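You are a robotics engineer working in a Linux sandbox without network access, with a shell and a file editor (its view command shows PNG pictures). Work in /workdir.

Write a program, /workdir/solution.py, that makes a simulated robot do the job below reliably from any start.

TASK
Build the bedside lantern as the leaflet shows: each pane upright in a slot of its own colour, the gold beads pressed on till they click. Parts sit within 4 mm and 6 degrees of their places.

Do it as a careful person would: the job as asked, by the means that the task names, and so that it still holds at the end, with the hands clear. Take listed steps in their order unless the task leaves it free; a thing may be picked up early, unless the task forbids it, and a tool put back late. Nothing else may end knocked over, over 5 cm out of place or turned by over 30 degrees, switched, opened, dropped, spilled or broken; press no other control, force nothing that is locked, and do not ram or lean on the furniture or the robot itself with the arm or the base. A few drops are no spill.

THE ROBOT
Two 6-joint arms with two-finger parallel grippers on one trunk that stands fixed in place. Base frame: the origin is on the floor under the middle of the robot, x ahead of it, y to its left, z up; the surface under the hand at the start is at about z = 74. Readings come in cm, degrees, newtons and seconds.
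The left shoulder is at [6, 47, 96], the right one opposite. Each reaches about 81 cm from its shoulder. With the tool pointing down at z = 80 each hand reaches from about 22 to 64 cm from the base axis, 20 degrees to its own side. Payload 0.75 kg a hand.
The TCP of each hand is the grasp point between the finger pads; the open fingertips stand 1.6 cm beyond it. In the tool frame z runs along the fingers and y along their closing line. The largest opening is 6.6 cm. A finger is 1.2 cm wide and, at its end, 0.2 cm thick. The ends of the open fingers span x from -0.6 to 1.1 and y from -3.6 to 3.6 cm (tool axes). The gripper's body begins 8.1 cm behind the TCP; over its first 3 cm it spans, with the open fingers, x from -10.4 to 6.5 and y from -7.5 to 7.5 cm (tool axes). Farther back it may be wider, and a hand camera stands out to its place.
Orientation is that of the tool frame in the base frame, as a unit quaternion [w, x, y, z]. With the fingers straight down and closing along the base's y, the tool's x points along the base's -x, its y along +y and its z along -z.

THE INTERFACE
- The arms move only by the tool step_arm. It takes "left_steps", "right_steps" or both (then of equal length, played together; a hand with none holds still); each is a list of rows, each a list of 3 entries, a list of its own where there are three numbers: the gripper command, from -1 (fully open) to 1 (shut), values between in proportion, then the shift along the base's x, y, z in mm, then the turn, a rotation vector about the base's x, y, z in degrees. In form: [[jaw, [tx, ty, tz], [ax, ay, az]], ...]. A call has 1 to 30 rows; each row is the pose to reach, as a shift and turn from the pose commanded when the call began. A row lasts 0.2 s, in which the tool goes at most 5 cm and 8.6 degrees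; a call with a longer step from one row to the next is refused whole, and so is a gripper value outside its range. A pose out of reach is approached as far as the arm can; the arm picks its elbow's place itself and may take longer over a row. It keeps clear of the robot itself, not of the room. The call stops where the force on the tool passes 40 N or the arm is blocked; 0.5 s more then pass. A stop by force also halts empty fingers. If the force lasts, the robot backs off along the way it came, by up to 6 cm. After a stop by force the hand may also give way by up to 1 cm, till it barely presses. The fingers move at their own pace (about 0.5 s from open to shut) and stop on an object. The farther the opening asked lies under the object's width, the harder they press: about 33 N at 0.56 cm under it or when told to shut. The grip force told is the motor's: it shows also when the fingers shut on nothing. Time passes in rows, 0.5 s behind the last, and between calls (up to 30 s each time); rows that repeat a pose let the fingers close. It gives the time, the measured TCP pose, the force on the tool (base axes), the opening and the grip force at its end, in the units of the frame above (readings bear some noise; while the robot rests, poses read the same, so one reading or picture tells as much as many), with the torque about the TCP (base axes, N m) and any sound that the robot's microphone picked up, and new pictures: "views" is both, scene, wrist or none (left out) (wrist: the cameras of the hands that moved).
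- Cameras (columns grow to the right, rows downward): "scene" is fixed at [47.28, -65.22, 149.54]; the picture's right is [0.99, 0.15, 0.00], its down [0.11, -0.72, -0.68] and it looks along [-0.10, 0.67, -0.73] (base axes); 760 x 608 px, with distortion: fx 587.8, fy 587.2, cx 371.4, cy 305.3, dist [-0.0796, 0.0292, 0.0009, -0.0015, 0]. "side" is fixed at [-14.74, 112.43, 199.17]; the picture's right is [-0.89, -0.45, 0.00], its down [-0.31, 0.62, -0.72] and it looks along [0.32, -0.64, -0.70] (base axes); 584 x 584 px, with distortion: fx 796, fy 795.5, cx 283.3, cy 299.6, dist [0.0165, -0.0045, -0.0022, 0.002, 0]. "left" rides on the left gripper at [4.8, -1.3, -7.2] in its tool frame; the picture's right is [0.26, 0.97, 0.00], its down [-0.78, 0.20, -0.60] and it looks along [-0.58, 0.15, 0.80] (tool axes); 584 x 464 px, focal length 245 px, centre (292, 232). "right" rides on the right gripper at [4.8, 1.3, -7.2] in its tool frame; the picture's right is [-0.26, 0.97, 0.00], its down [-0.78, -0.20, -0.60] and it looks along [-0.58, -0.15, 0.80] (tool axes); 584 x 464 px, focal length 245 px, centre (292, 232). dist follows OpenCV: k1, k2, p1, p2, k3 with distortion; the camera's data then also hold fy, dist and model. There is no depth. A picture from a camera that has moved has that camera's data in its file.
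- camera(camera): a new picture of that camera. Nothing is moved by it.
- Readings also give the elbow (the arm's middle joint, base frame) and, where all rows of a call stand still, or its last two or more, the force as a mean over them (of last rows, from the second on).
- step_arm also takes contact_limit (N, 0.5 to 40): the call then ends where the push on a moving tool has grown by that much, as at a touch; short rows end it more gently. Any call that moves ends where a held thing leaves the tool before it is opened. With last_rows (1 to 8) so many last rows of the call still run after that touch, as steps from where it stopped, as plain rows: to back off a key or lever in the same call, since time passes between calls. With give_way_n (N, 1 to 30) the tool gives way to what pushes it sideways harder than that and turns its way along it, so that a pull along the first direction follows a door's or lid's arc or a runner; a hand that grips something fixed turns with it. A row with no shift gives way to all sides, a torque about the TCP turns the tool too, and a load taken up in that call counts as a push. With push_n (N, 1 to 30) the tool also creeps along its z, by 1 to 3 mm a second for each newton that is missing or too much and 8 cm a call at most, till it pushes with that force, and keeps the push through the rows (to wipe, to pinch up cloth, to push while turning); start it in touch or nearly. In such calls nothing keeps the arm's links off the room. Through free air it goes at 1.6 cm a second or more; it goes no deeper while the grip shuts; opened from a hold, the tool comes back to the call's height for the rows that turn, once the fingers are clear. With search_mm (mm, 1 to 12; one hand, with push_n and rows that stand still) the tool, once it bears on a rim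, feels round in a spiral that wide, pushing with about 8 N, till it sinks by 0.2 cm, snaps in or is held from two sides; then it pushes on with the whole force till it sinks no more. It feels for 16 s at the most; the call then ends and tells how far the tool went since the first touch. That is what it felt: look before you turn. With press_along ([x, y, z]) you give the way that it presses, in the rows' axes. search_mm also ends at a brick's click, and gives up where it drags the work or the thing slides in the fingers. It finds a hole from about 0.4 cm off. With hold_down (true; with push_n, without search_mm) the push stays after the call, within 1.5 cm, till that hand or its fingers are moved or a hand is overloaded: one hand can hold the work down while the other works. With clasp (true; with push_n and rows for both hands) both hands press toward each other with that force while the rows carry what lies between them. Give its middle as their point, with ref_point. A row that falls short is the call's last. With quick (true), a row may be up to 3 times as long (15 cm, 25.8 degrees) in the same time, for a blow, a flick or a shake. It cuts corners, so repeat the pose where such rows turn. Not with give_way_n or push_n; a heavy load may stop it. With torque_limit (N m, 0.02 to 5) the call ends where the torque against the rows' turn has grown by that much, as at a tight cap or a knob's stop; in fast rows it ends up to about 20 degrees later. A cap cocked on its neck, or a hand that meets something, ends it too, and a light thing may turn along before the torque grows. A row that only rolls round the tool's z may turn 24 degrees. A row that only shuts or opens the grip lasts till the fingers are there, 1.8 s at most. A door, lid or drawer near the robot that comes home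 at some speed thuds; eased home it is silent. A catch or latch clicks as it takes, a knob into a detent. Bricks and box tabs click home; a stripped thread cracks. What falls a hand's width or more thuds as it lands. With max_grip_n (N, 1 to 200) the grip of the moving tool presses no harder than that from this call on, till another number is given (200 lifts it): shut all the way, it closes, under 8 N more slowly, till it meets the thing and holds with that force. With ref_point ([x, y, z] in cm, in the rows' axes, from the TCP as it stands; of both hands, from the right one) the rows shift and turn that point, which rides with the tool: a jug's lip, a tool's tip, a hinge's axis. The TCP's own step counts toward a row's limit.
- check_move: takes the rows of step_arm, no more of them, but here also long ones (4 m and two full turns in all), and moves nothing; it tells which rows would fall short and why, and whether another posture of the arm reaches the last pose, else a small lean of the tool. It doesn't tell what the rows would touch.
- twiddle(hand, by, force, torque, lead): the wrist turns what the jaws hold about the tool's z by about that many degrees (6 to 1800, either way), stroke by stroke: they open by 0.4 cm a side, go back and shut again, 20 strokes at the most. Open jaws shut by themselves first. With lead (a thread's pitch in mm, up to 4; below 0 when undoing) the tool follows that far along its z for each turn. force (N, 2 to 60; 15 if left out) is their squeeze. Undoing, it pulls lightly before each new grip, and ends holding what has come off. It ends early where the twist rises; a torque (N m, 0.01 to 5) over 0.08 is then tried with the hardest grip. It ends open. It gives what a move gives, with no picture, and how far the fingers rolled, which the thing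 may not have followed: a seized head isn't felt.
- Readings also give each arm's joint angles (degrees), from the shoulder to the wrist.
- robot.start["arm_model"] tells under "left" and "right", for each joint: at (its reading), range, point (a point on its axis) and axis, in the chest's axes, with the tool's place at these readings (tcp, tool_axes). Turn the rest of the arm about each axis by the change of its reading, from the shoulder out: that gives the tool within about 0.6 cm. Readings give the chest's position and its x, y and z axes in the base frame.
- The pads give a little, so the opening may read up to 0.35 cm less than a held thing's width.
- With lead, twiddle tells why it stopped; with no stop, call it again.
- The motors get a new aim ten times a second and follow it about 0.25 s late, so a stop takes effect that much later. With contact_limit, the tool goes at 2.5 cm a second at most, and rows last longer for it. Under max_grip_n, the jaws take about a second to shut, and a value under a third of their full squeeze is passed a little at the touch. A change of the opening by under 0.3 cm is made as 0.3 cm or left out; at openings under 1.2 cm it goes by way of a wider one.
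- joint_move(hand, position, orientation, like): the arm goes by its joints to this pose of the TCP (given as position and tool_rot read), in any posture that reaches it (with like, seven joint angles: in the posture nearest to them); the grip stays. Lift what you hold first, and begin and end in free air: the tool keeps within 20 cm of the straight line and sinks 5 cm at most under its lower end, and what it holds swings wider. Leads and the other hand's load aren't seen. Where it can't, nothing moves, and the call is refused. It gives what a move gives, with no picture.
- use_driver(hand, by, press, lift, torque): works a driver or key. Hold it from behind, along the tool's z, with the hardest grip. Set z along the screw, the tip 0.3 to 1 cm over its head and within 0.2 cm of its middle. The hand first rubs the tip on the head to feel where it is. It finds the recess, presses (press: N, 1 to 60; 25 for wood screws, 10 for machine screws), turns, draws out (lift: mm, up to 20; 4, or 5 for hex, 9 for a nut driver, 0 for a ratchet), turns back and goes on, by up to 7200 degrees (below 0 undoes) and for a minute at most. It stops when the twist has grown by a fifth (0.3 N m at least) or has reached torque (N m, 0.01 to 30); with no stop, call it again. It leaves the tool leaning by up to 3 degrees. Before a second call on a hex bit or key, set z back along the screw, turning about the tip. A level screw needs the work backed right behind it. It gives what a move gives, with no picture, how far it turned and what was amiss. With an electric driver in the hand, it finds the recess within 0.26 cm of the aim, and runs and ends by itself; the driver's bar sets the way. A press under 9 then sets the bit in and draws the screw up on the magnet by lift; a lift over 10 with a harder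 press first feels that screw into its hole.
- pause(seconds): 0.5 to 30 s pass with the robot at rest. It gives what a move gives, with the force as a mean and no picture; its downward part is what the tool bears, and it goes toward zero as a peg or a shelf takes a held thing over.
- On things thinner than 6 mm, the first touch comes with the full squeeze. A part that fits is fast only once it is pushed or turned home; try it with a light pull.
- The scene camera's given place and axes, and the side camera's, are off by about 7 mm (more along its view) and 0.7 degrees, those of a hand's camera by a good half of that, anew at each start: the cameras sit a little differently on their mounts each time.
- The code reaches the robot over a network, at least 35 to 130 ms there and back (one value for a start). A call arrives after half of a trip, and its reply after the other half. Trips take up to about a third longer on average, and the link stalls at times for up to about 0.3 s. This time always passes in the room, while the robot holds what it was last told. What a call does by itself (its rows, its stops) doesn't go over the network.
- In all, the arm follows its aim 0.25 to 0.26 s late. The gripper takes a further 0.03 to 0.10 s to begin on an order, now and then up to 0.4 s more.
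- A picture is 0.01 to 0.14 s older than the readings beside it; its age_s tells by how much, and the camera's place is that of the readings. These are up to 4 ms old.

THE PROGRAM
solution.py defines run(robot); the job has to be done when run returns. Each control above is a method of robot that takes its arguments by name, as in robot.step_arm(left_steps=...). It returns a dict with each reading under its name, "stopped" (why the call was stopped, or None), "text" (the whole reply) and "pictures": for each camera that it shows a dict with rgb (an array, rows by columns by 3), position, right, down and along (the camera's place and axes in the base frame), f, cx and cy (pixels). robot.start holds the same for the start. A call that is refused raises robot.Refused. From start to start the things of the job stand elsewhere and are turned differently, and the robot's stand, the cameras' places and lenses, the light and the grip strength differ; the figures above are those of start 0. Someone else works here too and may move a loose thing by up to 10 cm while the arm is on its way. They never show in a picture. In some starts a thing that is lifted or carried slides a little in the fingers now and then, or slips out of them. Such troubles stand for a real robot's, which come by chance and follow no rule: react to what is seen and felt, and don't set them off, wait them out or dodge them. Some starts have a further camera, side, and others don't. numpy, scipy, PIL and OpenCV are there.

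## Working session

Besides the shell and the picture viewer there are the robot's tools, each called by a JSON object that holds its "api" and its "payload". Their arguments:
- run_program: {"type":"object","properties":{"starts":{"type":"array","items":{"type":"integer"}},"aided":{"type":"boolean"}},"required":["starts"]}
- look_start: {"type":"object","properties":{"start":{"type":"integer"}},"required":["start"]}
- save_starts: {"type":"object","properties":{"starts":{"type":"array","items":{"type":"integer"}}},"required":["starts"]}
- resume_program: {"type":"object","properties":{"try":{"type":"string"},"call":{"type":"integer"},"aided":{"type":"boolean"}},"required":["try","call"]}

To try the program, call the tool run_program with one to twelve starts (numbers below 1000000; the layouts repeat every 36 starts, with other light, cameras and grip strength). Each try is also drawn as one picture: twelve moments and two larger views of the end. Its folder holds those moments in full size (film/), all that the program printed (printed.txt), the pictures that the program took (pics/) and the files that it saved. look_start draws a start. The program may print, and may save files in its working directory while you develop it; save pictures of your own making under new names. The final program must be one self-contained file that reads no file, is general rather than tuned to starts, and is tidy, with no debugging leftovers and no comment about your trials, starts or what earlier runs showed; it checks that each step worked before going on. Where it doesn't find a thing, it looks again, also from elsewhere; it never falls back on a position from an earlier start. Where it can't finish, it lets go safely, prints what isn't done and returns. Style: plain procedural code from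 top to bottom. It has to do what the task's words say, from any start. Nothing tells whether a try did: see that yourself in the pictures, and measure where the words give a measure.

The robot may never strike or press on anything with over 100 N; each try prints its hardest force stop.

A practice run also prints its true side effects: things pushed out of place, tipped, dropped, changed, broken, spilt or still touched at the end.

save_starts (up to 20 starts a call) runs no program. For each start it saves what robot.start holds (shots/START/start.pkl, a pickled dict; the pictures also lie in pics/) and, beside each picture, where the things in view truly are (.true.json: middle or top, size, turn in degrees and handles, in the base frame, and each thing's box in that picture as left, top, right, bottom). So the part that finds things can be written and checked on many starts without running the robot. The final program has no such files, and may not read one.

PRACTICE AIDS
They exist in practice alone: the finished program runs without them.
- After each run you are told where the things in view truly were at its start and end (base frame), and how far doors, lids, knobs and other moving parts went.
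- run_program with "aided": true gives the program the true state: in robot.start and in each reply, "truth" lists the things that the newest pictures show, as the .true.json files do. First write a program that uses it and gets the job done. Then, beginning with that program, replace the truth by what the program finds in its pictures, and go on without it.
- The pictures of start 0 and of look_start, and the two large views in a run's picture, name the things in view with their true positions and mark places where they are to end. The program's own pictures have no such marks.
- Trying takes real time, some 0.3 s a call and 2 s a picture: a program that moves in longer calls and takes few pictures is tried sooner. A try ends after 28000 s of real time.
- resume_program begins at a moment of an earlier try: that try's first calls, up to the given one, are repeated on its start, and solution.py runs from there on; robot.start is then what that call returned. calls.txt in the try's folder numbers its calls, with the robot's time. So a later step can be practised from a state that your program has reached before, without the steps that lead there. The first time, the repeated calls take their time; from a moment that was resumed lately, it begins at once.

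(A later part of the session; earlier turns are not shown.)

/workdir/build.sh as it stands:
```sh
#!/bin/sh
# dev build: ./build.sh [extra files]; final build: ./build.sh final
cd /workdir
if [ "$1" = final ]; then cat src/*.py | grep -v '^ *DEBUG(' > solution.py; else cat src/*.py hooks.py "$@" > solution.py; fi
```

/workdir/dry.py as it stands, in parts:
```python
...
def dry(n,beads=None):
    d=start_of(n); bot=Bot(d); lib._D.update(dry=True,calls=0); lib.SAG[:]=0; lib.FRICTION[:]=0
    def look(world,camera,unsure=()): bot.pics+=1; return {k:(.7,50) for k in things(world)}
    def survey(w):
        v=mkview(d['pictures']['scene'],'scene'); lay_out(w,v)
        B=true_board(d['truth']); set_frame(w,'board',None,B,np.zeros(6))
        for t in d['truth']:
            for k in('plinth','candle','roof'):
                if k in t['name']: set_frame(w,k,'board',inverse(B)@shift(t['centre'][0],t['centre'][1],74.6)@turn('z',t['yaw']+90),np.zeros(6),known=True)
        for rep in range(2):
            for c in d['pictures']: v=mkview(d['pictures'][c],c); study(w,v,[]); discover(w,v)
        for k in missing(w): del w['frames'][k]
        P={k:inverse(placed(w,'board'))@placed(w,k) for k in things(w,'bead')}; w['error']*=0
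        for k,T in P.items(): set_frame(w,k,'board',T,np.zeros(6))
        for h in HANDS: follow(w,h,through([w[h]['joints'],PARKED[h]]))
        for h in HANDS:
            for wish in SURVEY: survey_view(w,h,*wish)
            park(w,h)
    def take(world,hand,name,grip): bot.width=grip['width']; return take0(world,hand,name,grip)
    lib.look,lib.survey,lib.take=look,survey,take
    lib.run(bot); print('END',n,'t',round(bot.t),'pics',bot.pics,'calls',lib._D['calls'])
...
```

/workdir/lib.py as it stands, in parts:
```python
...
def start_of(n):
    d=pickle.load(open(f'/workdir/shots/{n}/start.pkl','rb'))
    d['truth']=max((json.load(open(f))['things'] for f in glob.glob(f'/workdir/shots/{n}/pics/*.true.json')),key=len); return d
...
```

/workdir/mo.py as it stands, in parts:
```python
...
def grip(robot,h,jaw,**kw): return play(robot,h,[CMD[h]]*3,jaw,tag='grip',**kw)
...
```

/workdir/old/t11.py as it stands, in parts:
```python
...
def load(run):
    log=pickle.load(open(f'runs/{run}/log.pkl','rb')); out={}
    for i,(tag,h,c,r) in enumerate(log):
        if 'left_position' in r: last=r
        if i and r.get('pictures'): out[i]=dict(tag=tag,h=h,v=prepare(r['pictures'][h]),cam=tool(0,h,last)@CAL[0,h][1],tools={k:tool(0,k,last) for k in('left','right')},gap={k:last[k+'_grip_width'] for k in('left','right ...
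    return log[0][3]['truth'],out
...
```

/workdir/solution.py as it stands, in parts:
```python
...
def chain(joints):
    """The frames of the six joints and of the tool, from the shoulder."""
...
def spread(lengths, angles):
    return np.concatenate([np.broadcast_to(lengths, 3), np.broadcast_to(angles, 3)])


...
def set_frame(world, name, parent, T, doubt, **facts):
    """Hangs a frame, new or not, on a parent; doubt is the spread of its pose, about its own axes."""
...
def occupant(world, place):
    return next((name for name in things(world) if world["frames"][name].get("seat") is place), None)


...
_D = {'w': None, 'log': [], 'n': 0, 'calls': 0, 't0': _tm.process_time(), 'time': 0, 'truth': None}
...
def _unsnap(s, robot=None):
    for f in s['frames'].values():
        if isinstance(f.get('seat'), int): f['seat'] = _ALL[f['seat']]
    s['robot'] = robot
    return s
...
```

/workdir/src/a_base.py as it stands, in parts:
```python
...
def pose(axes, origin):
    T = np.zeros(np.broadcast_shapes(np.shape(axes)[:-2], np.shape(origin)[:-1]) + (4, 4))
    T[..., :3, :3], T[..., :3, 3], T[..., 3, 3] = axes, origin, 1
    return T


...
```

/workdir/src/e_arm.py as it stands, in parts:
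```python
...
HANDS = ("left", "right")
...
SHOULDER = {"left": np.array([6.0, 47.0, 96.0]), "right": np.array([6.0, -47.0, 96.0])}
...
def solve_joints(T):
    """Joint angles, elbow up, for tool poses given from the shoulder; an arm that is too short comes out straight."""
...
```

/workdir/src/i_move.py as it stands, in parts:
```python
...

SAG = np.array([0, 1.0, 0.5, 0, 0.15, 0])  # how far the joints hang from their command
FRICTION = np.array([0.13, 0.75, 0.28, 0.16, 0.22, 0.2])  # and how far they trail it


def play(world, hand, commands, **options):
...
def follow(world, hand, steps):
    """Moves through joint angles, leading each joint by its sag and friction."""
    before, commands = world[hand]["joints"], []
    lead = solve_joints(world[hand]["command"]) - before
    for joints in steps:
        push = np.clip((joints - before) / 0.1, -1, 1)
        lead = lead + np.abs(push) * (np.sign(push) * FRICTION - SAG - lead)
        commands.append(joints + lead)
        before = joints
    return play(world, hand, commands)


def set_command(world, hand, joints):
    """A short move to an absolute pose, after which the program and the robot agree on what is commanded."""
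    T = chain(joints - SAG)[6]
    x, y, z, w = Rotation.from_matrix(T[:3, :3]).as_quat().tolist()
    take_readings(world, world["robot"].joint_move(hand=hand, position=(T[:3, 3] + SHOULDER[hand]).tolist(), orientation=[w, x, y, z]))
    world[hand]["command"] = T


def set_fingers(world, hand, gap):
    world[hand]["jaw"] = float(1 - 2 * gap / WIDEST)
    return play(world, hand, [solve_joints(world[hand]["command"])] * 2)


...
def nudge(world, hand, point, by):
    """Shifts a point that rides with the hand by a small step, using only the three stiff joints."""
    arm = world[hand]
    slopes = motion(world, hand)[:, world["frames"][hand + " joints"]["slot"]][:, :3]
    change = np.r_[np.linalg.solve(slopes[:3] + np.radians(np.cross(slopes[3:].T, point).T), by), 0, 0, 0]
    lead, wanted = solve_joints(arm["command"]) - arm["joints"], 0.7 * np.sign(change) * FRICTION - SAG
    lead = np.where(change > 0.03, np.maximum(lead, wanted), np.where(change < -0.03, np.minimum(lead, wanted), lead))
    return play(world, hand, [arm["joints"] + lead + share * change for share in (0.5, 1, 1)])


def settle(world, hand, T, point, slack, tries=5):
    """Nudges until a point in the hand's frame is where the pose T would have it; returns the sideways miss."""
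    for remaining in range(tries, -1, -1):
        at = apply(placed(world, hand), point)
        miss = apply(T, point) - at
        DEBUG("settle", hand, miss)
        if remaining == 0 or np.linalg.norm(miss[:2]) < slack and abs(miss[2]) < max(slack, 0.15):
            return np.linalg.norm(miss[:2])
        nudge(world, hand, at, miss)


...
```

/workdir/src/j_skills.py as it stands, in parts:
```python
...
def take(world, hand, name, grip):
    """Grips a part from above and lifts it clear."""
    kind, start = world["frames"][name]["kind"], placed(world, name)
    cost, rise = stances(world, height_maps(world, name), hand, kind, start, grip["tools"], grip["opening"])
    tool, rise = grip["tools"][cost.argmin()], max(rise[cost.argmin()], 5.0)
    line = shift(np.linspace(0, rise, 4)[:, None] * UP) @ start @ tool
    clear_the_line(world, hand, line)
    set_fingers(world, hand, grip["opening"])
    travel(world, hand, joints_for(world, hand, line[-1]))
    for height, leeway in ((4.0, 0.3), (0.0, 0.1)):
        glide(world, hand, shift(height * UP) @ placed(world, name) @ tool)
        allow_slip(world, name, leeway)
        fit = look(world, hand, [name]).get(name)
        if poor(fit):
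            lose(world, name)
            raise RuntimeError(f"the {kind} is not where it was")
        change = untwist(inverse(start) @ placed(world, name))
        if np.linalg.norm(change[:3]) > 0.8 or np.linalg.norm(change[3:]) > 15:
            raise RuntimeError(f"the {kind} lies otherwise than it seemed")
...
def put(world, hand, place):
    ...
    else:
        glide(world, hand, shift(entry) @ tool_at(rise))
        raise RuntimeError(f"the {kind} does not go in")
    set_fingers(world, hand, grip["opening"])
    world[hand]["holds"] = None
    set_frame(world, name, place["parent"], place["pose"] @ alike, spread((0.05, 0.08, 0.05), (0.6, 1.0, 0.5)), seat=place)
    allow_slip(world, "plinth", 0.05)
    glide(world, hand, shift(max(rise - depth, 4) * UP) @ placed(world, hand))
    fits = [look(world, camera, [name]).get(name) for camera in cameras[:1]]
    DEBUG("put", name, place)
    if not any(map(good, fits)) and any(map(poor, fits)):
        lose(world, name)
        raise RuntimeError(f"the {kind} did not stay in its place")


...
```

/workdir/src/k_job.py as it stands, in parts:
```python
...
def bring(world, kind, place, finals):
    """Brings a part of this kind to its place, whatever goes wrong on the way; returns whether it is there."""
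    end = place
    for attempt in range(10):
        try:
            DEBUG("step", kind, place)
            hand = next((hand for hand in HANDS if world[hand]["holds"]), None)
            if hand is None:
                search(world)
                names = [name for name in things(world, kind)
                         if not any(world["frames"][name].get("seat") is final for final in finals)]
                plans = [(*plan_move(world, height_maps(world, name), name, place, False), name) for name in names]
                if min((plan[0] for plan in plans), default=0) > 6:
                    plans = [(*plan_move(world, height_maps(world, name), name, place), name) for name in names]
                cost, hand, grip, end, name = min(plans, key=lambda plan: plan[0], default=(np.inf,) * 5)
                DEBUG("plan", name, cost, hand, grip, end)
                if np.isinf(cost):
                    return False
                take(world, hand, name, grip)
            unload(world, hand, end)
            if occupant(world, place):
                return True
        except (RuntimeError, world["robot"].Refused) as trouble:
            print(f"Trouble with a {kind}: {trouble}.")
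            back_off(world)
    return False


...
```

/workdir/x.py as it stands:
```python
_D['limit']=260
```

View /workdir/runs/014_start0/film.png

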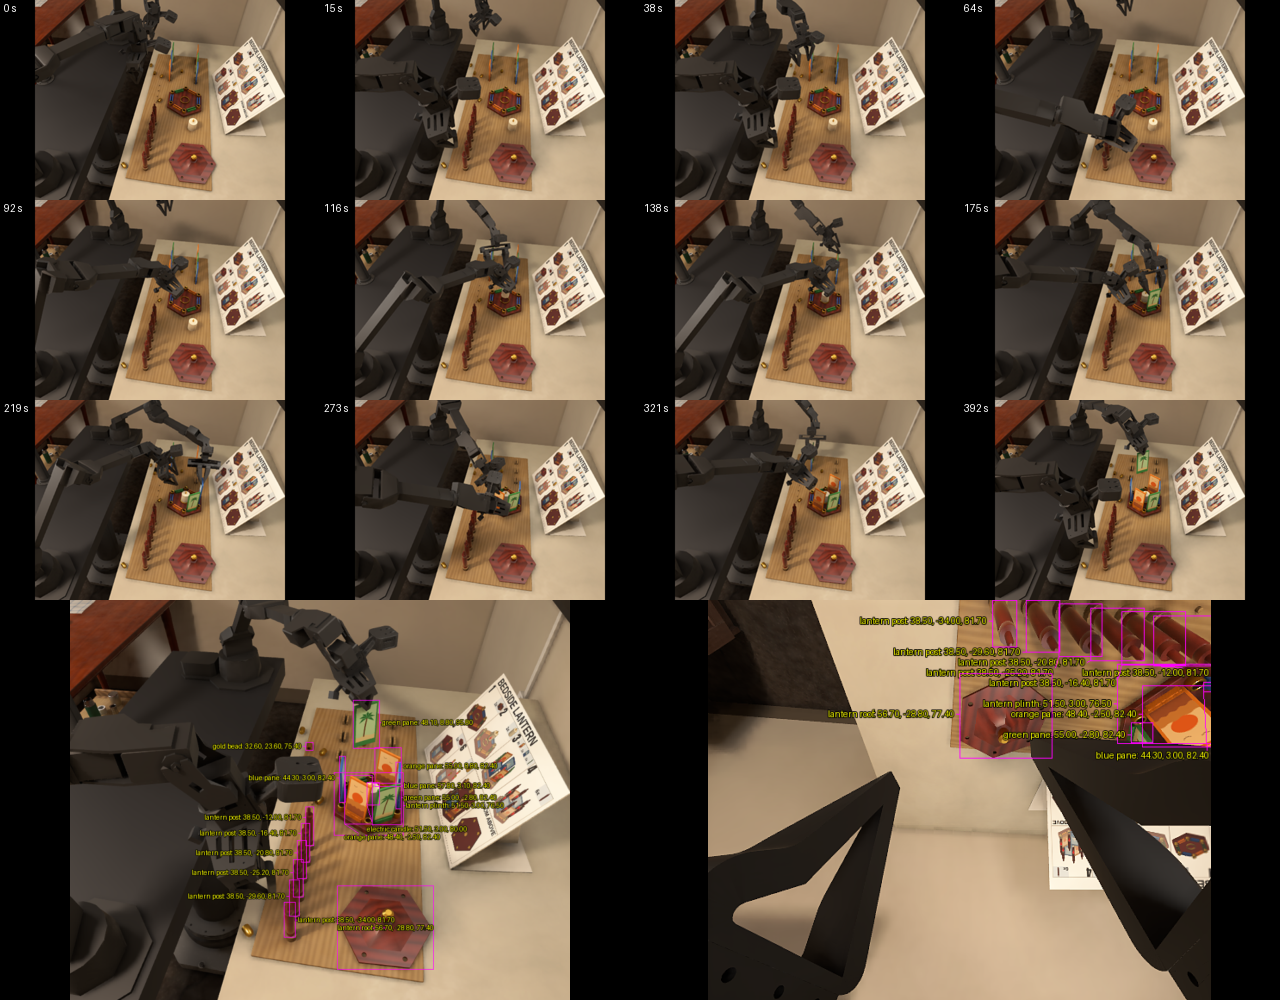

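```bash
cd /workdir && cat > m1.py <<'E'
from lib import *
L=pickle.load(open(sys.argv[1]+'/dbg/moves.pkl','rb'))
prev={}
for c,h,cmd,q,F,gap,_ in L:
    p=prev.get(h)
    if p is not None and int(sys.argv[2])<=c<=int(sys.argv[3]):
        print('%3d %s n%2d dcmd %s dq %s lead %s'%(c,h[0],len(cmd),cmd[-1]-p[0],q-p[1],cmd[-1]-q), q.round(0) if len(cmd)>3 else '')
    prev[h]=(cmd[-1],q)
E
python3 m1.py runs/014_start0 44 150
```

```text
 44 r n 2 dcmd [-0.13  0.75 -0.28  0.16 -0.19 -0.2 ] dq [ 0.06 -0.06  0.08 -0.14 -0.11 -0.03] lead [-0.03 -0.19 -0.4  -0.06 -0.02  0.13] 
 45 r n17 dcmd [ 20.09  58.51 -33.35  -4.15 -36.2   17.25] dq [ 19.91  58.68 -32.68  -3.82 -36.13  17.05] lead [ 0.15 -0.37 -1.07 -0.4  -0.09  0.33] [35. 40. 77. -4. 34. 17.]
 46 r n 2 dcmd [ 0.01  0.96  0.54 -0.3  -1.29  0.36] dq [ 0.02  0.86 -0.01 -0.63 -1.37  0.61] lead [ 0.15 -0.28 -0.53 -0.07 -0.02  0.07] 
 48 r n 4 dcmd [-0.53  4.09  1.26  0.29 -5.16 -1.01] dq [-0.27  4.16  0.79  0.46 -5.1  -1.21] lead [-0.11 -0.34 -0.06 -0.24 -0.08  0.27] [35. 45. 78. -4. 27. 16.]
 50 r n 3 dcmd [-0.07 -1.22  0.19 -0.   -0.    0.  ] dq [ 0.   -0.03  0.04 -0.63  0.11  0.85] lead [-0.18 -1.54  0.09  0.39 -0.19 -0.58] 
 51 r n 2 dcmd [ 0. -0.  0.  0.  0. -0.] dq [-0.19  0.01 -0.06  1.07  0.01 -1.61] lead [ 0.01 -1.55  0.16 -0.68 -0.21  1.03] 
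 52 r n 5 dcmd [ 0.06 -5.23 -2.12  2.14  6.44 -2.72] dq [ 0.04 -4.48 -1.27  1.37  6.48 -1.74] lead [ 0.02 -2.3  -0.7   0.08 -0.25  0.05] [35. 40. 77. -2. 34. 14.]
 54 r n13 dcmd [ 11.81  16.21 -29.73   4.25  15.64  -7.34] dq [ 11.98  14.65 -30.99   4.44  16.5   -7.67] lead [-0.15 -0.74  0.57 -0.11 -1.11  0.38] [47. 55. 46.  2. 50.  6.]
 55 l n16 dcmd [-17.39  39.52  -5.72 -50.34 -42.89  71.99] dq [-17.15  38.49  -4.77 -49.1  -42.64  70.64] lead [-0.07 -0.13 -0.84 -1.13 -0.43  1.23] [-32.  20. 105. -49.  28.  71.]
 58 r n 3 dcmd [-0.11  1.1   1.87 -0.42 -3.36  0.34] dq [-0.3   1.05  2.52 -0.04 -4.16  0.13] lead [ 0.04 -0.68 -0.08 -0.49 -0.31  0.59] 
 59 r n 2 dcmd [ 0.24  0.51  0.47 -0.02 -1.05  0.05] dq [ 0.04  0.3   0.37 -0.13 -0.93  0.45] lead [ 0.24 -0.48  0.02 -0.38 -0.43  0.19] 
 60 r n 3 dcmd [ 0.05 -1.2   0.18 -0.    0.    0.  ] dq [ 0.1   0.12 -0.05 -0.45  0.16  0.44] lead [ 0.2  -1.81  0.25  0.07 -0.59 -0.25] 
 61 r n 3 dcmd [ 0.07 -0.21  0.09  0.   -0.    0.  ] dq [ 0.08 -0.06  0.76  0.01 -0.77 -0.28] lead [ 0.19 -1.96 -0.42  0.06  0.18  0.03] 
 62 r n 3 dcmd [-0.01 -0.49  0.22  0.   -0.   -0.  ] dq [-0.02 -0.07  0.04  0.14  0.11 -0.25] lead [ 0.2  -2.39 -0.24 -0.08  0.07  0.27] 
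 63 r n 3 dcmd [-0.02 -0.38 -0.5   0.   -0.   -0.  ] dq [-0.01 -0.26  0.29  0.02  0.09  0.13] lead [ 0.19 -2.51 -1.02 -0.1  -0.02  0.14] 
 64 r n 3 dcmd [-0.02 -0.08 -0.42  0.    0.    0.  ] dq [ 0.02 -0.13 -0.48 -0.02  0.34  0.01] lead [ 0.14 -2.46 -0.96 -0.08 -0.36  0.13] 
 67 r n 3 dcmd [-0.08  2.86  0.31 -0.04 -0.84  0.08] dq [-0.02  0.83  0.01 -0.07 -0.94  0.11] lead [ 0.08 -0.42 -0.65 -0.05 -0.25  0.11] 
 68 r n 2 dcmd [-0.04  0.25  0.61  0.11 -0.43 -0.12] dq [ 0.01  0.08  0.69 -0.09 -0.88  0.15] lead [ 0.04 -0.26 -0.73  0.15  0.2  -0.15] 
 69 r n 2 dcmd [-0.07  0.32 -0.43  0.13  0.03 -0.2 ] dq [ 0.01  0.14 -0.28 -0.01  0.14  0.01] lead [-0.04 -0.08 -0.88  0.29  0.09 -0.37] 
 70 r n 2 dcmd [ 0. -0.  0.  0. -0. -0.] dq [-0.04  0.63 -0.55  0.18  0.68 -0.16] lead [ 0.   -0.7  -0.33  0.11 -0.6  -0.2 ] 
 71 r n 4 dcmd [ 0.06 -4.04 -2.42  0.22  5.63 -0.25] dq [ 0.05 -2.44 -1.4   0.05  4.72 -0.3 ] lead [ 0.01 -2.3  -1.35  0.28  0.31 -0.16] [46. 55. 48.  2. 49.  7.]
 73 l n 2 dcmd [ 0.  0. -0. -0.  0.  0.] dq [-0.02  0.11 -0.12  0.12 -0.01 -0.18] lead [-0.05 -0.24 -0.71 -1.25 -0.42  1.41] 
 74 l n23 dcmd [   6.11   -1.69    4.57  116.71   -7.89 -153.84] dq [   5.89   -1.8     4.01  115.55   -7.9  -152.71] lead [ 0.17 -0.13 -0.14 -0.09 -0.41  0.28] [-26.  18. 109.  67.  20. -82.]
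 75 l n 2 dcmd [ 0.03  1.11  0.69  4.81 -0.69 -5.12] dq [ 0.06  1.2   0.52  4.54 -0.77 -4.82] lead [ 0.13 -0.22  0.03  0.19 -0.33 -0.03] 
 77 l n 4 dcmd [  0.13   4.96   1.43  17.92  -1.61 -18.76] dq [  0.04   4.97   1.3   16.98  -1.66 -17.96] lead [ 0.22 -0.22  0.16  1.13 -0.28 -0.83] [ -26.   24.  111.   88.   17. -105.]
 79 l n 3 dcmd [ 0.11  0.12  0.23 -0.    0.    0.  ] dq [ 0.05  0.23  0.41  2.03  0.01 -1.95] lead [ 0.28 -0.34 -0.02 -0.9  -0.3   1.12] 
 80 l n 2 dcmd [-0.  0.  0.  0.  0. -0.] dq [ 0.05 -0.05 -0.15 -2.11 -0.17  2.1 ] lead [ 0.23 -0.29  0.12  1.21 -0.13 -0.99] 
 81 l n 5 dcmd [ -0.1   -7.74  -2.82 -24.24   2.24  25.37] dq [  0.08  -6.17  -2.01 -24.07   2.12  25.32] lead [ 0.05 -1.85 -0.69  1.04 -0.01 -0.94] [-26.  18. 109.  64.  19. -80.]
 83 r n22 dcmd [-31.57 -72.7   63.5   -2.33  20.82  -6.65] dq [-31.5  -74.14  62.26  -2.04  20.92  -7.04] lead [-0.06 -0.86 -0.11 -0.01  0.21  0.24] [ 15. -19. 110.  -0.  70.  -0.]
 85 l n22 dcmd [-16.7   32.3  -58.5  -82.48  20.88 107.96] dq [-16.75  30.98 -59.38 -81.49  21.51 107.28] lead [ 0.09 -0.52  0.19  0.05 -0.64 -0.26] [-43.  49.  49. -18.  41.  28.]
 86 r n14 dcmd [ 29.84  37.96  -7.93 -15.66 -50.89  32.82] dq [ 29.66  37.4   -7.28 -15.1  -50.02  32.33] lead [ 0.12 -0.31 -0.75 -0.57 -0.66  0.73] [ 45.  19. 103. -15.  20.  32.]
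 87 r n 2 dcmd [ 0.  0.  0. -0. -0.  0.] dq [ 0.03  0.01  0.02 -1.33 -0.3   1.54] lead [ 0.08 -0.32 -0.77  0.76 -0.36 -0.8 ] 
 90 l n 2 dcmd [ 0.26  0.29  1.21 -0.7  -1.62  1.02] dq [ 0.15  0.29  1.44 -0.42 -2.    0.54] lead [ 0.21 -0.52 -0.04 -0.23 -0.25  0.21] 
 91 l n 2 dcmd [ 0.03  0.5   0.73 -0.46 -1.12  0.57] dq [ 0.09  0.52  0.74 -0.81 -1.04  0.98] lead [ 0.15 -0.55 -0.05  0.11 -0.34 -0.19] 
 92 l n 3 dcmd [ 0.03 -1.3   0.25 -0.   -0.    0.  ] dq [ 0.08 -0.18  0.36  0.14 -0.08 -0.24] lead [ 0.09 -1.66 -0.16 -0.03 -0.26  0.05] 
 93 l n 3 dcmd [-0.27 -0.16 -0.59  0.   -0.   -0.  ] dq [-0.07  0.07 -0.17  0.43 -0.08 -0.59] lead [-0.11 -1.89 -0.58 -0.46 -0.18  0.64] 
 94 l n 3 dcmd [-0.11 -0.25  0.4  -0.   -0.    0.  ] dq [-0.03 -0.1   0.26 -0.45 -0.48  0.74] lead [-0.19 -2.04 -0.45 -0.01  0.31 -0.1 ] 
 95 l n 3 dcmd [-0.05 -0.39  0.58 -0.   -0.    0.  ] dq [-0.03  0.12  0.42  0.09  0.33 -0.16] lead [-0.21 -2.55 -0.28 -0.09 -0.03  0.06] 
 96 l n 3 dcmd [-0.01 -0.35 -0.75 -0.   -0.    0.  ] dq [-0.   -0.53 -0.02 -0.36  0.19  0.51] lead [-0.21 -2.38 -1.01  0.26 -0.22 -0.45] 
 99 l n 3 dcmd [ 0.37  2.14 -0.37  0.    0.   -0.  ] dq [-0.01  0.02 -0.11  0.14 -0.41 -0.24] lead [ 0.17 -0.26 -1.27  0.12  0.19 -0.21] 
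100 l n 3 dcmd [ 0.02  0.04  1.09 -0.   -0.    0.  ] dq [ 0.01  0.43 -0.04  0.28  0.6  -0.3 ] lead [ 0.19 -0.64 -0.14 -0.16 -0.41  0.09] 
101 l n 3 dcmd [ 0.   -0.99 -1.06 -0.   -0.    0.  ] dq [ 0.08  0.02 -0.75  0.17  0.1  -0.1 ] lead [ 0.11 -1.64 -0.45 -0.33 -0.51  0.19] 
102 l n 3 dcmd [-0.31 -0.06  0.25  0.   -0.    0.  ] dq [-0.05 -0.06  0.11 -0.1  -0.32 -0.03] lead [-0.15 -1.64 -0.32 -0.23 -0.19  0.23] 
103 l n 3 dcmd [-0.05 -0.14  0.33 -0.   -0.    0.  ] dq [-0.06  0.01  0.09 -0.11  0.31  0.28] lead [-0.14 -1.8  -0.08 -0.12 -0.5  -0.05] 
106 l n 3 dcmd [ 0.24  1.77  0.45 -0.43 -0.81  0.54] dq [ 0.04  0.43  0.56 -0.78 -1.15  1.05] lead [ 0.06 -0.46 -0.2   0.23 -0.17 -0.55] 
107 l n 3 dcmd [ 0.06  0.36  0.43  0.02 -0.76  0.01] dq [ 0.04  0.46  0.14  0.15 -0.46 -0.06] lead [ 0.08 -0.55  0.09  0.11 -0.47 -0.48] 
108 l n 3 dcmd [-0.02  0.32  0.4  -0.7  -0.74  0.73] dq [-0.04  0.4   0.09  0.01 -0.48  0.1 ] lead [ 0.11 -0.63  0.4  -0.6  -0.73  0.16] 
109 l n 3 dcmd [ 0.04  0.39  0.36 -0.36 -0.72  0.53] dq [ 0.03  0.39  0.23 -0.37 -0.73  0.19] lead [ 0.12 -0.63  0.53 -0.59 -0.73  0.5 ] 
110 l n 2 dcmd [ 0. -0.  0. -0. -0.  0.] dq [ 0.05  0.01  0.06 -0.52 -0.18  0.48] lead [ 0.07 -0.65  0.47 -0.07 -0.54  0.02] 
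111 l n 4 dcmd [-0.02 -3.45 -4.57  2.6   5.95 -3.25] dq [ 0.01 -1.43 -3.29  2.19  5.34 -2.69] lead [ 0.04 -2.66 -0.81  0.34  0.07 -0.54] [-43.  50.  50. -18.  40.  28.]
113 l n 2 dcmd [0. 0. 0. 0. 0. 0.] dq [-0.03 -0.06 -0.03  0.39  0.16 -0.61] lead [ 0.07 -2.61 -0.78 -0.05 -0.09  0.08] 
114 l n17 dcmd [ 33.26  -7.53  29.29 -48.83  25.85  87.2 ] dq [ 33.32  -9.97  28.91 -48.67  25.6   87.54] lead [ 0.01 -0.16 -0.39 -0.21  0.16 -0.26] [ -9.  40.  78. -66.  66. 115.]
115 l n 2 dcmd [-0.23  0.99  0.29 -0.5   0.    1.27] dq [-0.02  1.04  0.2  -0.39 -0.09  1.12] lead [-0.2  -0.22 -0.3  -0.32  0.26 -0.11] 
117 l n 4 dcmd [-0.16  4.4   0.25 -2.2  -2.41  5.01] dq [-0.2   4.38  0.4  -2.08 -2.18  4.67] lead [-0.15 -0.2  -0.44 -0.44  0.04  0.24] [-10.  46.  79. -69.  64. 121.]
119 l n 3 dcmd [-0.21 -1.44 -0.02  0.    0.    0.  ] dq [-0.24  0.1  -0.22  0.02  0.05  0.12] lead [-0.11 -1.74 -0.24 -0.46 -0.02  0.12] 
120 l n 2 dcmd [ 0. -0.  0.  0. -0.  0.] dq [ 0.   -0.06  0.12 -0.13 -0.09  0.26] lead [-0.12 -1.68 -0.36 -0.33  0.07 -0.15] 
121 l n 5 dcmd [-0.02 -5.38 -1.19  3.    2.26 -6.24] dq [-0.02 -4.55 -1.03  2.81  2.35 -6.24] lead [-0.12 -2.51 -0.52 -0.14 -0.02 -0.14] [-10.  41.  78. -66.  66. 115.]
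123 l n10 dcmd [-17.43  15.91 -49.81  13.3    3.53 -44.89] dq [-17.63  14.77 -50.95  13.24   4.22 -45.38] lead [ 0.08 -1.37  0.62 -0.08 -0.71  0.34] [-27.  56.  27. -53.  70.  70.]
124 r n 9 dcmd [ 13.99  26.49 -45.81 -18.95  38.86  42.29] dq [ 14.11  26.5  -45.52 -17.95  38.23  41.78] lead [-0.03 -0.33 -1.06 -0.24  0.27 -0.29] [ 59.  45.  57. -34.  58.  75.]
127 l n 9 dcmd [  0.31   2.79  17.21  -9.2  -11.4   18.54] dq [  0.15   2.12  17.39  -8.24 -11.95  18.33] lead [ 0.23 -0.7   0.44 -1.05 -0.15  0.56] [-27.  58.  44. -61.  58.  88.]
128 l n 2 dcmd [ 0.03  0.37  0.6  -0.57 -0.49  1.17] dq [ 0.07  0.41  0.56 -0.54 -0.41  1.04] lead [ 0.2  -0.74  0.47 -1.08 -0.23  0.69] 
129 l n 3 dcmd [-0.49 -1.19  0.46  0.    0.    0.  ] dq [ 0.06  0.16  0.35 -0.79 -0.07  0.56] lead [-0.35 -2.09  0.58 -0.29 -0.17  0.13] 
130 l n 3 dcmd [-0.08 -0.65  0.58  0.    0.   -0.  ] dq [-0.1  -0.61  1.08  0.   -0.3   0.3 ] lead [-0.33 -2.12  0.08 -0.29  0.13 -0.18] 
131 l n 3 dcmd [-0.06 -0.29 -0.83 -0.   -0.    0.  ] dq [-0.19  0.02 -0.89  0.28  0.5  -0.77] lead [-0.19 -2.43  0.15 -0.57 -0.37  0.6 ] 
132 l n 3 dcmd [ 0.48  2.1  -0.91 -0.   -0.    0.  ] dq [ 0.03  0.36 -0.32  0.01 -0.09  0.38] lead [ 0.27 -0.69 -0.44 -0.58 -0.28  0.22] 
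133 l n 3 dcmd [ 0.13 -1.19  0.64 -0.   -0.    0.  ] dq [ 0.28  0.21  0.02 -0.09  0.09  0.29] lead [ 0.12 -2.09  0.18 -0.49 -0.37 -0.07] 
136 l n 3 dcmd [-0.51 -0.6   0.52 -0.   -0.    0.  ] dq [-0.03 -0.26  0.61 -0.18 -0.48  0.14] lead [-0.36 -2.42  0.09 -0.31  0.11 -0.2 ] 
137 l n 3 dcmd [-0.3  -0.63  0.52  0.    0.    0.  ] dq [-0.54 -0.47  0.56  0.05  0.06 -0.37] lead [-0.12 -2.59  0.05 -0.35  0.05  0.17] 
138 l n 3 dcmd [ 0.48 -0.04 -1.02 -0.   -0.    0.  ] dq [ 0.32 -0.16 -0.33  0.04  0.2   0.22] lead [ 0.04 -2.46 -0.65 -0.4  -0.15 -0.05] 
139 l n 3 dcmd [-0.17  2.19 -0.15 -0.   -0.    0.  ] dq [-0.    0.69 -0.64 -0.02  0.18 -0.26] lead [-0.12 -0.96 -0.15 -0.37 -0.33  0.2 ] 
140 l n 3 dcmd [ 0.24 -0.88  0.25  0.    0.    0.  ] dq [ 0.03 -0.06  0.24 -0.02 -0.27  0.28] lead [ 0.09 -1.77 -0.15 -0.36 -0.06 -0.08] 
143 l n 2 dcmd [ 0.27  2.31 -1.25 -0.52  0.85  0.91] dq [ 0.11  1.01 -0.64 -0.17  0.77  0.6 ] lead [ 0.24 -0.47 -0.76 -0.7   0.02  0.23] 
144 l n 2 dcmd [ 0.03  0.48  0.77 -0.37 -0.74  0.7 ] dq [ 0.12  0.76 -0.12 -0.56 -0.23  0.76] lead [ 0.15 -0.75  0.13 -0.51 -0.49  0.17] 
145 l n 2 dcmd [ 0.01 -0.08  0.16 -0.36 -0.28  0.68] dq [-0.02 -0.02  0.04 -0.07 -0.27  0.28] lead [ 0.18 -0.81  0.24 -0.8  -0.5   0.58] 
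146 l n 3 dcmd [ 0.02  1.09  0.12 -0.35 -0.27  0.67] dq [ 0.05  0.57  0.07 -0.57 -0.3   0.38] lead [ 0.15 -0.29  0.29 -0.58 -0.47  0.87] 
147 l n 2 dcmd [ 0. -0.  0. -0. -0.  0.] dq [-0.02 -0.02 -0.04  0.21 -0.   -0.34] lead [ 0.17 -0.28  0.33 -0.79 -0.47  1.21] 
148 l n 9 dcmd [ -0.13  -6.02 -13.03   8.67   9.31 -18.4 ] dq [  0.02  -4.46 -12.21   7.95   8.99 -17.02] lead [ 0.02 -1.83 -0.49 -0.07 -0.15 -0.17] [-27.  56.  33. -55.  67.  74.]
150 l n 2 dcmd [ 0. -0.  0. -0. -0.  0.] dq [-0.01  0.22 -1.01  0.35  0.35 -0.59] lead [ 0.03 -2.06  0.52 -0.43 -0.5   0.41] 
```

```bash
cd /workdir && ls runs runs/013* runs/012*| head -60; cat > m2.py <<'E'
from lib import *
for n in range(8):
    d=start_of(n)
    for h in HANDS:
        w,x,y,z=d[h+'_tool_rot']; T=pose(Rotation.from_quat([x,y,z,w]).as_matrix(),d[h+'_position']-SHOULDER[h])
        print(d[h+'_tool_rot'],d[h+'_position'],d[h+'_joint angles'],solve_joints(T))
print(d.keys())
E
python3 m2.py; grep -n "150\|149\|148" runs/014_start0/calls.txt | cut -c1-300 | head
```

```text
runs:
002_start1
004_start0
005_start0
006_start0
006_start1
007_start1
008_start0
008_start14
008_start4
009_start0
010_start3
010_start9
011_start3
012_start0
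013_start0
014_start0

runs/012_start0:
calls.txt
film
film.png
log.pkl
pics
printed.txt
solution.py

runs/013_start0:
calls.txt
dyn.pkl
film
film.png
pics
printed.txt
solution.py
[-0.005, 0.001, 1.0, 0.007] [31.89, 15.26, 102.37] [50.8, 10.7, 0.0, 83.3, 0.0, 87.1, 50.6] [-50.83  10.6   83.33   0.06  87.06 -50.72]
[-0.006, -0.002, 1.0, -0.006] [32.76, -12.88, 104.01] [51.8, 15.4, 0.0, 73.3, 0.1, 92.3, 51.6] [51.84 15.39 73.39  0.11 92.18 51.61]
[-0.007, 0.0, 1.0, 0.003] [45.8, 36.44, 102.73] [14.9, 10.9, 0.0, 82.2, -0.1, 87.8, 14.8] [-14.92  10.9   82.22   0.13  87.74 -14.93]
[-0.006, -0.003, 1.0, -0.007] [34.53, -6.64, 98.72] [54.7, 29.1, 0.0, 62.0, 0.1, 89.9, 54.4] [54.71 29.11 62.08  0.09 89.86 54.36]
[-0.005, 0.001, 1.0, 0.003] [35.73, 29.77, 102.35] [30.1, -2.1, 0.0, 99.5, 0.0, 83.3, 29.9] [-30.1   -2.11  99.54   0.01  83.24 -29.99]
[-0.005, -0.003, 1.0, -0.008] [34.73, -5.37, 96.24] [55.4, 32.2, 0.0, 61.7, 0.0, 87.3, 55.0] [55.41 32.2  61.64 -0.05 87.24 55.07]
[-0.004, 0.001, 1.0, 0.007] [32.73, 13.32, 101.95] [51.6, 14.7, 0.0, 78.4, 0.0, 87.9, 51.4] [-51.63  14.67  78.38   0.14  87.86 -51.52]
[-0.004, -0.004, 1.0, -0.007] [34.33, -8.16, 102.85] [54.0, 26.0, 0.0, 59.2, -0.1, 95.7, 53.5] [53.94 25.98 59.32 -0.11 95.62 53.47]
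[-0.005, 0.001, 1.0, 0.004] [33.95, 24.36, 104.65] [39.0, 0.6, 0.0, 91.9, 0.0, 88.3, 38.9] [-39.01   0.57  91.95  -0.    88.21 -38.89]
[-0.005, -0.004, 1.0, -0.007] [34.58, -6.79, 101.0] [54.6, 28.9, 0.0, 58.1, 0.0, 94.0, 54.2] [54.6  28.91 58.06 -0.   94.02 54.14]
[-0.005, 0.001, 1.0, 0.005] [35.49, 21.98, 99.3] [40.3, 7.0, 0.0, 94.1, 0.0, 79.8, 40.1] [-40.35   6.91  94.23   0.07  79.66 -40.24]
[-0.004, -0.003, 1.0, -0.008] [28.4, -4.71, 104.91] [62.1, 26.1, 0.0, 55.1, 0.0, 99.7, 61.8] [62.1  26.14 55.1  -0.03 99.78 61.75]
[-0.008, 0.0, 1.0, 0.001] [40.88, 43.5, 99.72] [5.7, 0.2, 0.0, 101.9, 0.0, 78.9, 5.6] [ -5.74   0.17 101.94   0.02  78.81  -5.75]
[-0.004, -0.003, 1.0, -0.007] [35.1, -3.05, 100.51] [56.5, 38.8, 0.0, 41.9, 0.0, 100.3, 56.2] [ 56.51  38.74  42.04  -0.06 100.14  56.16]
[-0.005, 0.002, 1.0, 0.005] [36.18, 20.86, 101.38] [40.9, 8.7, 0.0, 87.8, -0.1, 84.4, 40.7] [-40.93   8.66  87.88   0.06  84.27 -40.7 ]
[-0.006, -0.002, 1.0, -0.008] [34.21, -8.33, 102.03] [53.9, 25.5, 0.0, 61.6, 0.0, 94.0, 53.6] [53.88 25.53 61.62  0.01 94.   53.66]
dict_keys(['stopped', 'text', 'time_s', 'left_position', 'left_tool_rot', 'left_contact_force', 'left_ft_torque', 'left_grip_width', 'left_gripper_force', 'left_joint angles', 'left_elbow', 'right_position', 'right_tool_rot', 'right_contact_force', 'right_ft_torque', 'right_grip_width', 'right_gripper_force', 'right_joint angles', 'right_elbow', 'chest position', 'chest axes', 'pictures', 'arm_model', 'truth'])
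148:148 230.4 s step_arm
149:149 230.7 s camera
150:150 231.9 s step_arm
```

```bash
cd /workdir && cat > m3.py <<'E'
from lib import *
rows=[]
for r in sys.argv[1:]:
    L=pickle.load(open(r+'/dbg/moves.pkl','rb')); prev={}
    for c,h,cmd,q,F,gap,_ in L:
        p=prev.get(h)
        if p is not None:
            full=np.vstack([p[0],cmd]); d=np.sign(full[-1]-full[-min(3,len(full))]); dq=q-p[1]
            rows.append((h=='left',q,cmd[-1]-q,d*((np.abs(full[-1]-full[-min(3,len(full))])>0.3)&(np.abs(dq)>0.4)&(np.sign(dq)==d))))
        prev[h]=(cmd[-1],q)
H=np.array([r[0] for r in rows]);Q=np.array([r[1] for r in rows]);Ld=np.array([r[2] for r in rows]);D=np.array([r[3] for r in rows])
s=lambda a:np.sin(np.radians(a))
for k in range(6):
    m=(D[:,k]!=0)&(Q[:,2]>40)&(Q[:,4]>25); q=Q[m]; d=D[m,k]
    f=[np.ones(m.sum())]
    if k==1: f+=[s(q[:,1])]
    if k==2: f+=[s(q[:,1]+q[:,2]+q[:,4])]
    if k==4: f+=[s(q[:,1]+q[:,2]+q[:,4])]
    A=np.array(f+[x*d for x in f]).T; x=np.linalg.lstsq(A,Ld[m,k],rcond=None)[0]; r=Ld[m,k]-A@x
    print(k,m.sum(),x,'rms %.2f'%r.std(),'left %.2f right %.2f'%(r[H[m]].mean(),r[~H[m]].mean()),'fric l %.2f r %.2f'%((r*d)[H[m]].mean(),(r*d)[~H[m]].mean()))
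E
python3 m3.py runs/014_start0; cat runs/014_start0/calls.txt | tail -3
```

```text
0 32 [0.03 0.06] rms 0.12 left 0.04 right -0.04 fric l 0.01 r -0.01
1 77 [-0.66 -1.    0.66  0.39] rms 0.16 left -0.00 right 0.00 fric l 0.03 r -0.06
2 69 [-0.45 -0.07  0.47 -0.01] rms 0.25 left 0.03 right -0.06 fric l 0.01 r -0.02
3 68 [-0.08  0.26] rms 0.29 left -0.01 right 0.03 fric l 0.03 r -0.10
4 81 [ 0.01 -0.32  0.14 -0.  ] rms 0.22 left -0.02 right 0.05 fric l 0.01 r -0.02
5 75 [-0.02  0.16] rms 0.31 left -0.03 right 0.08 fric l 0.03 r -0.09
259 384.0 s joint_move
260 390.6 s step_arm
261 391.6 s step_arm
```

```bash
cd /workdir && python3 - <<'E'
import re
def sub(f,a,b,n=1):
    s=open(f).read(); assert s.count(a)>=1,(f,a); open(f,'w').write(s.replace(a,b) if n==0 else s.replace(a,b,n))
f='src/i_move.py'
sub(f,'''SAG = np.array([0, 1.0, 0.5, 0, 0.15, 0])  # how far the joints hang from their command
FRICTION = np.array([0.13, 0.75, 0.28, 0.16, 0.22, 0.2])  # and how far they trail it

''','''def lead_for(joints, way):
    """How far the command must be ahead of soft joints that move this way (1, -1, or 0 at rest): friction and sag."""
    reach, lean = np.sin(np.radians([joints[1], joints[1] + joints[2] + joints[4]]))
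    return way * np.array([0.11, 0.66 + 0.39 * reach, 0.4, 0.2, 0.16, 0.17]) - (0, 0.66 + reach, 0.48, 0, 0.3 * lean, 0)

''')
sub(f,"(np.sign(push) * FRICTION - SAG - lead)","(lead_for(joints, np.sign(push)) - lead)")
sub(f,"chain(joints - SAG)[6]","chain(joints + lead_for(joints, 0))[6]")
sub(f,"0.7 * np.sign(change) * FRICTION - SAG","lead_for(arm[\"joints\"], 0.8 * np.sign(change))")
sub(f,"abs(miss[2]) < max(slack, 0.15)","abs(miss[2]) < 0.22")
f='src/j_skills.py'
sub(f,'''    set_fingers(world, hand, grip["opening"])
    world[hand]["holds"] = None
    set_frame(world, name, place["parent"], place["pose"] @ alike, spread((0.05, 0.08, 0.05), (0.6, 1.0, 0.5)), seat=place)
''','''    for gap in (grip["width"] + 0.4, grip["opening"]):
        set_fingers(world, hand, gap)
    world[hand]["holds"] = None
    set_frame(world, name, place["parent"], place["pose"] @ alike, spread((0.05, 0.08, 0.05), (1.0, 2.5, 0.5)), seat=place)
''')
sub(f,"for camera in cameras[:1]]","for camera in cameras]")
f='src/k_job.py'
sub(f,'''    for attempt in range(10):
        try:
''','''    for attempt in range(10):
        if occupant(world, place):
            return True
        try:
''')
sub(f,'''            if occupant(world, place):
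                return True
        except''','''        except''')
sub('dry.py',"lib.SAG[:]=0; lib.FRICTION[:]=0","lib.lead_for=lambda j,w:np.zeros(6)")
E
cat > resume.py <<'E'
# python3 resume.py RUN CALL [limit] : builds solution.py that goes on from dbg/step<CALL>.pkl
import sys,base64,zlib,os
run,call=sys.argv[1],int(sys.argv[2])
b=base64.b64encode(zlib.compress(open(f'runs/{run}/dbg/step{call:04d}.pkl','rb').read())).decode()
open('x.py','w').write(f'''
import base64,zlib
_D['calls']={call}; _D['limit']={int(sys.argv[3]) if len(sys.argv)>3 else 2500}
def new_world(robot): return _unsnap(_pk.loads(zlib.decompress(base64.b64decode("{b}"))),robot)
def survey(world): pass
''')
os.system('./build.sh x.py')
E
python3 resume.py 014_start0 246 620; wc solution.py
```

```text
  1512   9607 404504 solution.py
```

{"api": "resume_program", "payload": {"try": "014_start0", "call": 246, "aided": true}}

```text
start 0: the program ran to its end; ended at 890 s after 308 calls; force stops 0; side effects: none; picture: runs/015_start0/film.png
truly, at the start (base frame, cm): lantern plinth middle [51.5, 3.0, 76.5], turned -90.0 degrees; electric candle middle [55.8, -11.8, 78.0], turned 30.0 degrees; lantern post middle [38.5, -12.0, 81.7], turned -90.0 degrees; lantern post middle [38.5, -16.4, 81.7], turned -90.0 degrees; lantern post middle [38.5, -20.8, 81.7], turned -90.0 degrees; lantern post middle [38.5, -25.2, 81.7], turned -90.0 degrees; lantern post middle [38.5, -29.6, 81.7], turned -90.0 degrees; lantern post middle [38.5, -34.0, 81.7], turned -90.0 degrees; green pane middle [41.8, 39.0, 80.4], turned -90.0 degrees; blue pane middle [41.8, 30.0, 80.4], turned -90.0 degrees; orange pane middle [41.8, 21.0, 80.4], turned -90.0 degrees; green pane middle [56.8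, 30.0, 80.4], turned -90.0 degrees; blue pane middle [56.8, 21.0, 80.4], turned -90.0 degrees; orange pane middle [56.8, 39.0, 80.4], turned -90.0 degrees; lantern roof middle [56.7, -28.8, 77.4], turned -178.0 degrees; gold bead middle [32.6, 23.6, 75.4], turned 2.0 degrees
truly, at the end (base frame, cm): lantern plinth middle [51.5, 3.0, 76.5], turned -90.0 degrees; electric candle middle [51.5, 3.0, 80.0], turned 46.0 degrees; lantern post middle [58.3, 6.9, 83.7], turned -105.0 degrees; lantern post middle [51.5, 10.8, 83.7], turned -136.0 degrees; lantern post middle [58.2, -0.9, 83.7], turned -14.0 degrees; lantern post middle [44.7, 6.9, 83.7], turned 0.0 degrees; lantern post middle [51.5, -4.8, 83.7], turned -14.0 degrees; lantern post middle [38.5, -34.0, 81.7], turned -90.0 degrees; green pane middle [48.1, 8.8, 82.4], turned 30.0 degrees; blue pane middle [44.3, 3.0, 82.4], turned -90.0 degrees; orange pane middle [54.8, 8.9, 82.4], turned -30.0 degrees; green pane middle [54.8, -2.9, 82.4], turned -150.0 degrees; blue pane middle [57.8, 3.0, 82.4], turned -90.0 degrees; orange pane middle [48.4, -2.5, 82.4], turned -30.0 degrees; lantern roof middle [56.7, -28.8, 77.4], turned -178.0 degrees; gold bead middle [32.6, 23.6, 75.4], turned 2.0 degrees
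 look right n6 mean 0.65
    found? post 5 right 0.54 0.37/47 [ 40.25 -26.65  75.49]
  #485 look right n19 mean 0.61
    found? post 5 right 0.60 0.45/42 [ 44.96 -37.93  74.92]
  #488 look right n4 mean 0.57 LOW plinth 0.34/15
    found? post 5 left  0.60 0.45/41 [ 42.69 -41.07  74.92]
  #492 look left  n3 mean 0.63
    found? post 5 left  0.65 0.35/36 [ 45.39 -41.11  74.91]
  #494 look left  n3 mean 0.61
    found? post 5 left  0.65 0.38/38 [ 35.99 -44.4   74.89]
  #496 look left  n3 mean 0.61
  #500 look left  n11 mean 0.57 LOW plinth 0.33/69 LOW post 3 0.35/38
    ends bead 3 left  [ 0.79 32.    0.65 26.  ] 20.6
  #502 look left  n9 mean 0.62
  #504 look left  n16 mean 0.58 LOW plinth 0.38/55
  #506 look left  n18 mean 0.59 LOW pane 5 0.37/24
    ends bead 3 left  [ 0.57 25.    0.51 23.  ] 22.1
  #508 look left  n19 mean 0.55 LOW plinth 0.31/50
  #510 look left  n17 mean 0.57 LOW plinth 0.33/103
    ends bead 3 left  [ 0.65 25.    0.48 33.  ] 26.3
  #512 look left  n19 mean 0.61 LOW plinth 0.32/93
  #514 look left  n15 mean 0.62 LOW plinth 0.34/102
    found? post 5 right 0.39 0.33/85 [ 41.83 -35.67  75.51]
  #518 look right n9 mean 0.61 LOW plinth 0.35/59
    found? post 5 right 0.41 0.33/67 [ 40.36 -35.87  75.5 ]
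  #520 look right n8 mean 0.67
    found? post 5 right 0.55 0.30/83 [ 41.78 -17.87  75.53]
  #522 look right n13 mean 0.66
  #524 look right n16 mean 0.59 LOW pane 2 0.22/44
  #526 look right n15 mean 0.66
  #528 look right n18 mean 0.62 LOW plinth 0.38/107
    found? post 5 right 0.60 0.50/44 [ 39.26 -39.62  75.51]
  #530 look right n17 mean 0.60 LOW pane 0 0.29/34
 plan post 5 cost 0.42 right width 0.67 tilt 45 -> socket3
The post is not where it was.
    found? post 5 right 0.21 0.26/28 [ 36.12 -28.93  75.52]
  #536 look right n3 mean 0.40 LOW post 5 0.02/106
Trouble with a post: the post is not where it was.
#536 t=848 cpu=24 STEP post socket3
    found? post 5 scene 0.30 0.29/56 [ 36.56 -27.49  75.51]
  #539 look scene n20 mean 0.61
  #540 look side  n9 mean 0.57
    found? post 5 right 0.41 0.38/42 [ 44.86 -35.78  75.5 ]
  #543 look right n10 mean 0.62
    found? post 5 right 0.57 0.40/53 [ 39.85 -24.55  75.49]
  #545 look right n19 mean 0.61
    found? post 5 right 0.54 0.31/42 [ 49.13 -39.65  74.91]
  #548 look right n8 mean 0.65
    found? post 5 left  0.67 0.46/39 [ 42.75 -42.41  74.92]
  #552 look left  n4 mean 0.54 LOW plinth 0.34/24
 plan post 5 cost inf left width 0.67 tilt -60 -> socket3
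Not done: the post and what follows it.
```

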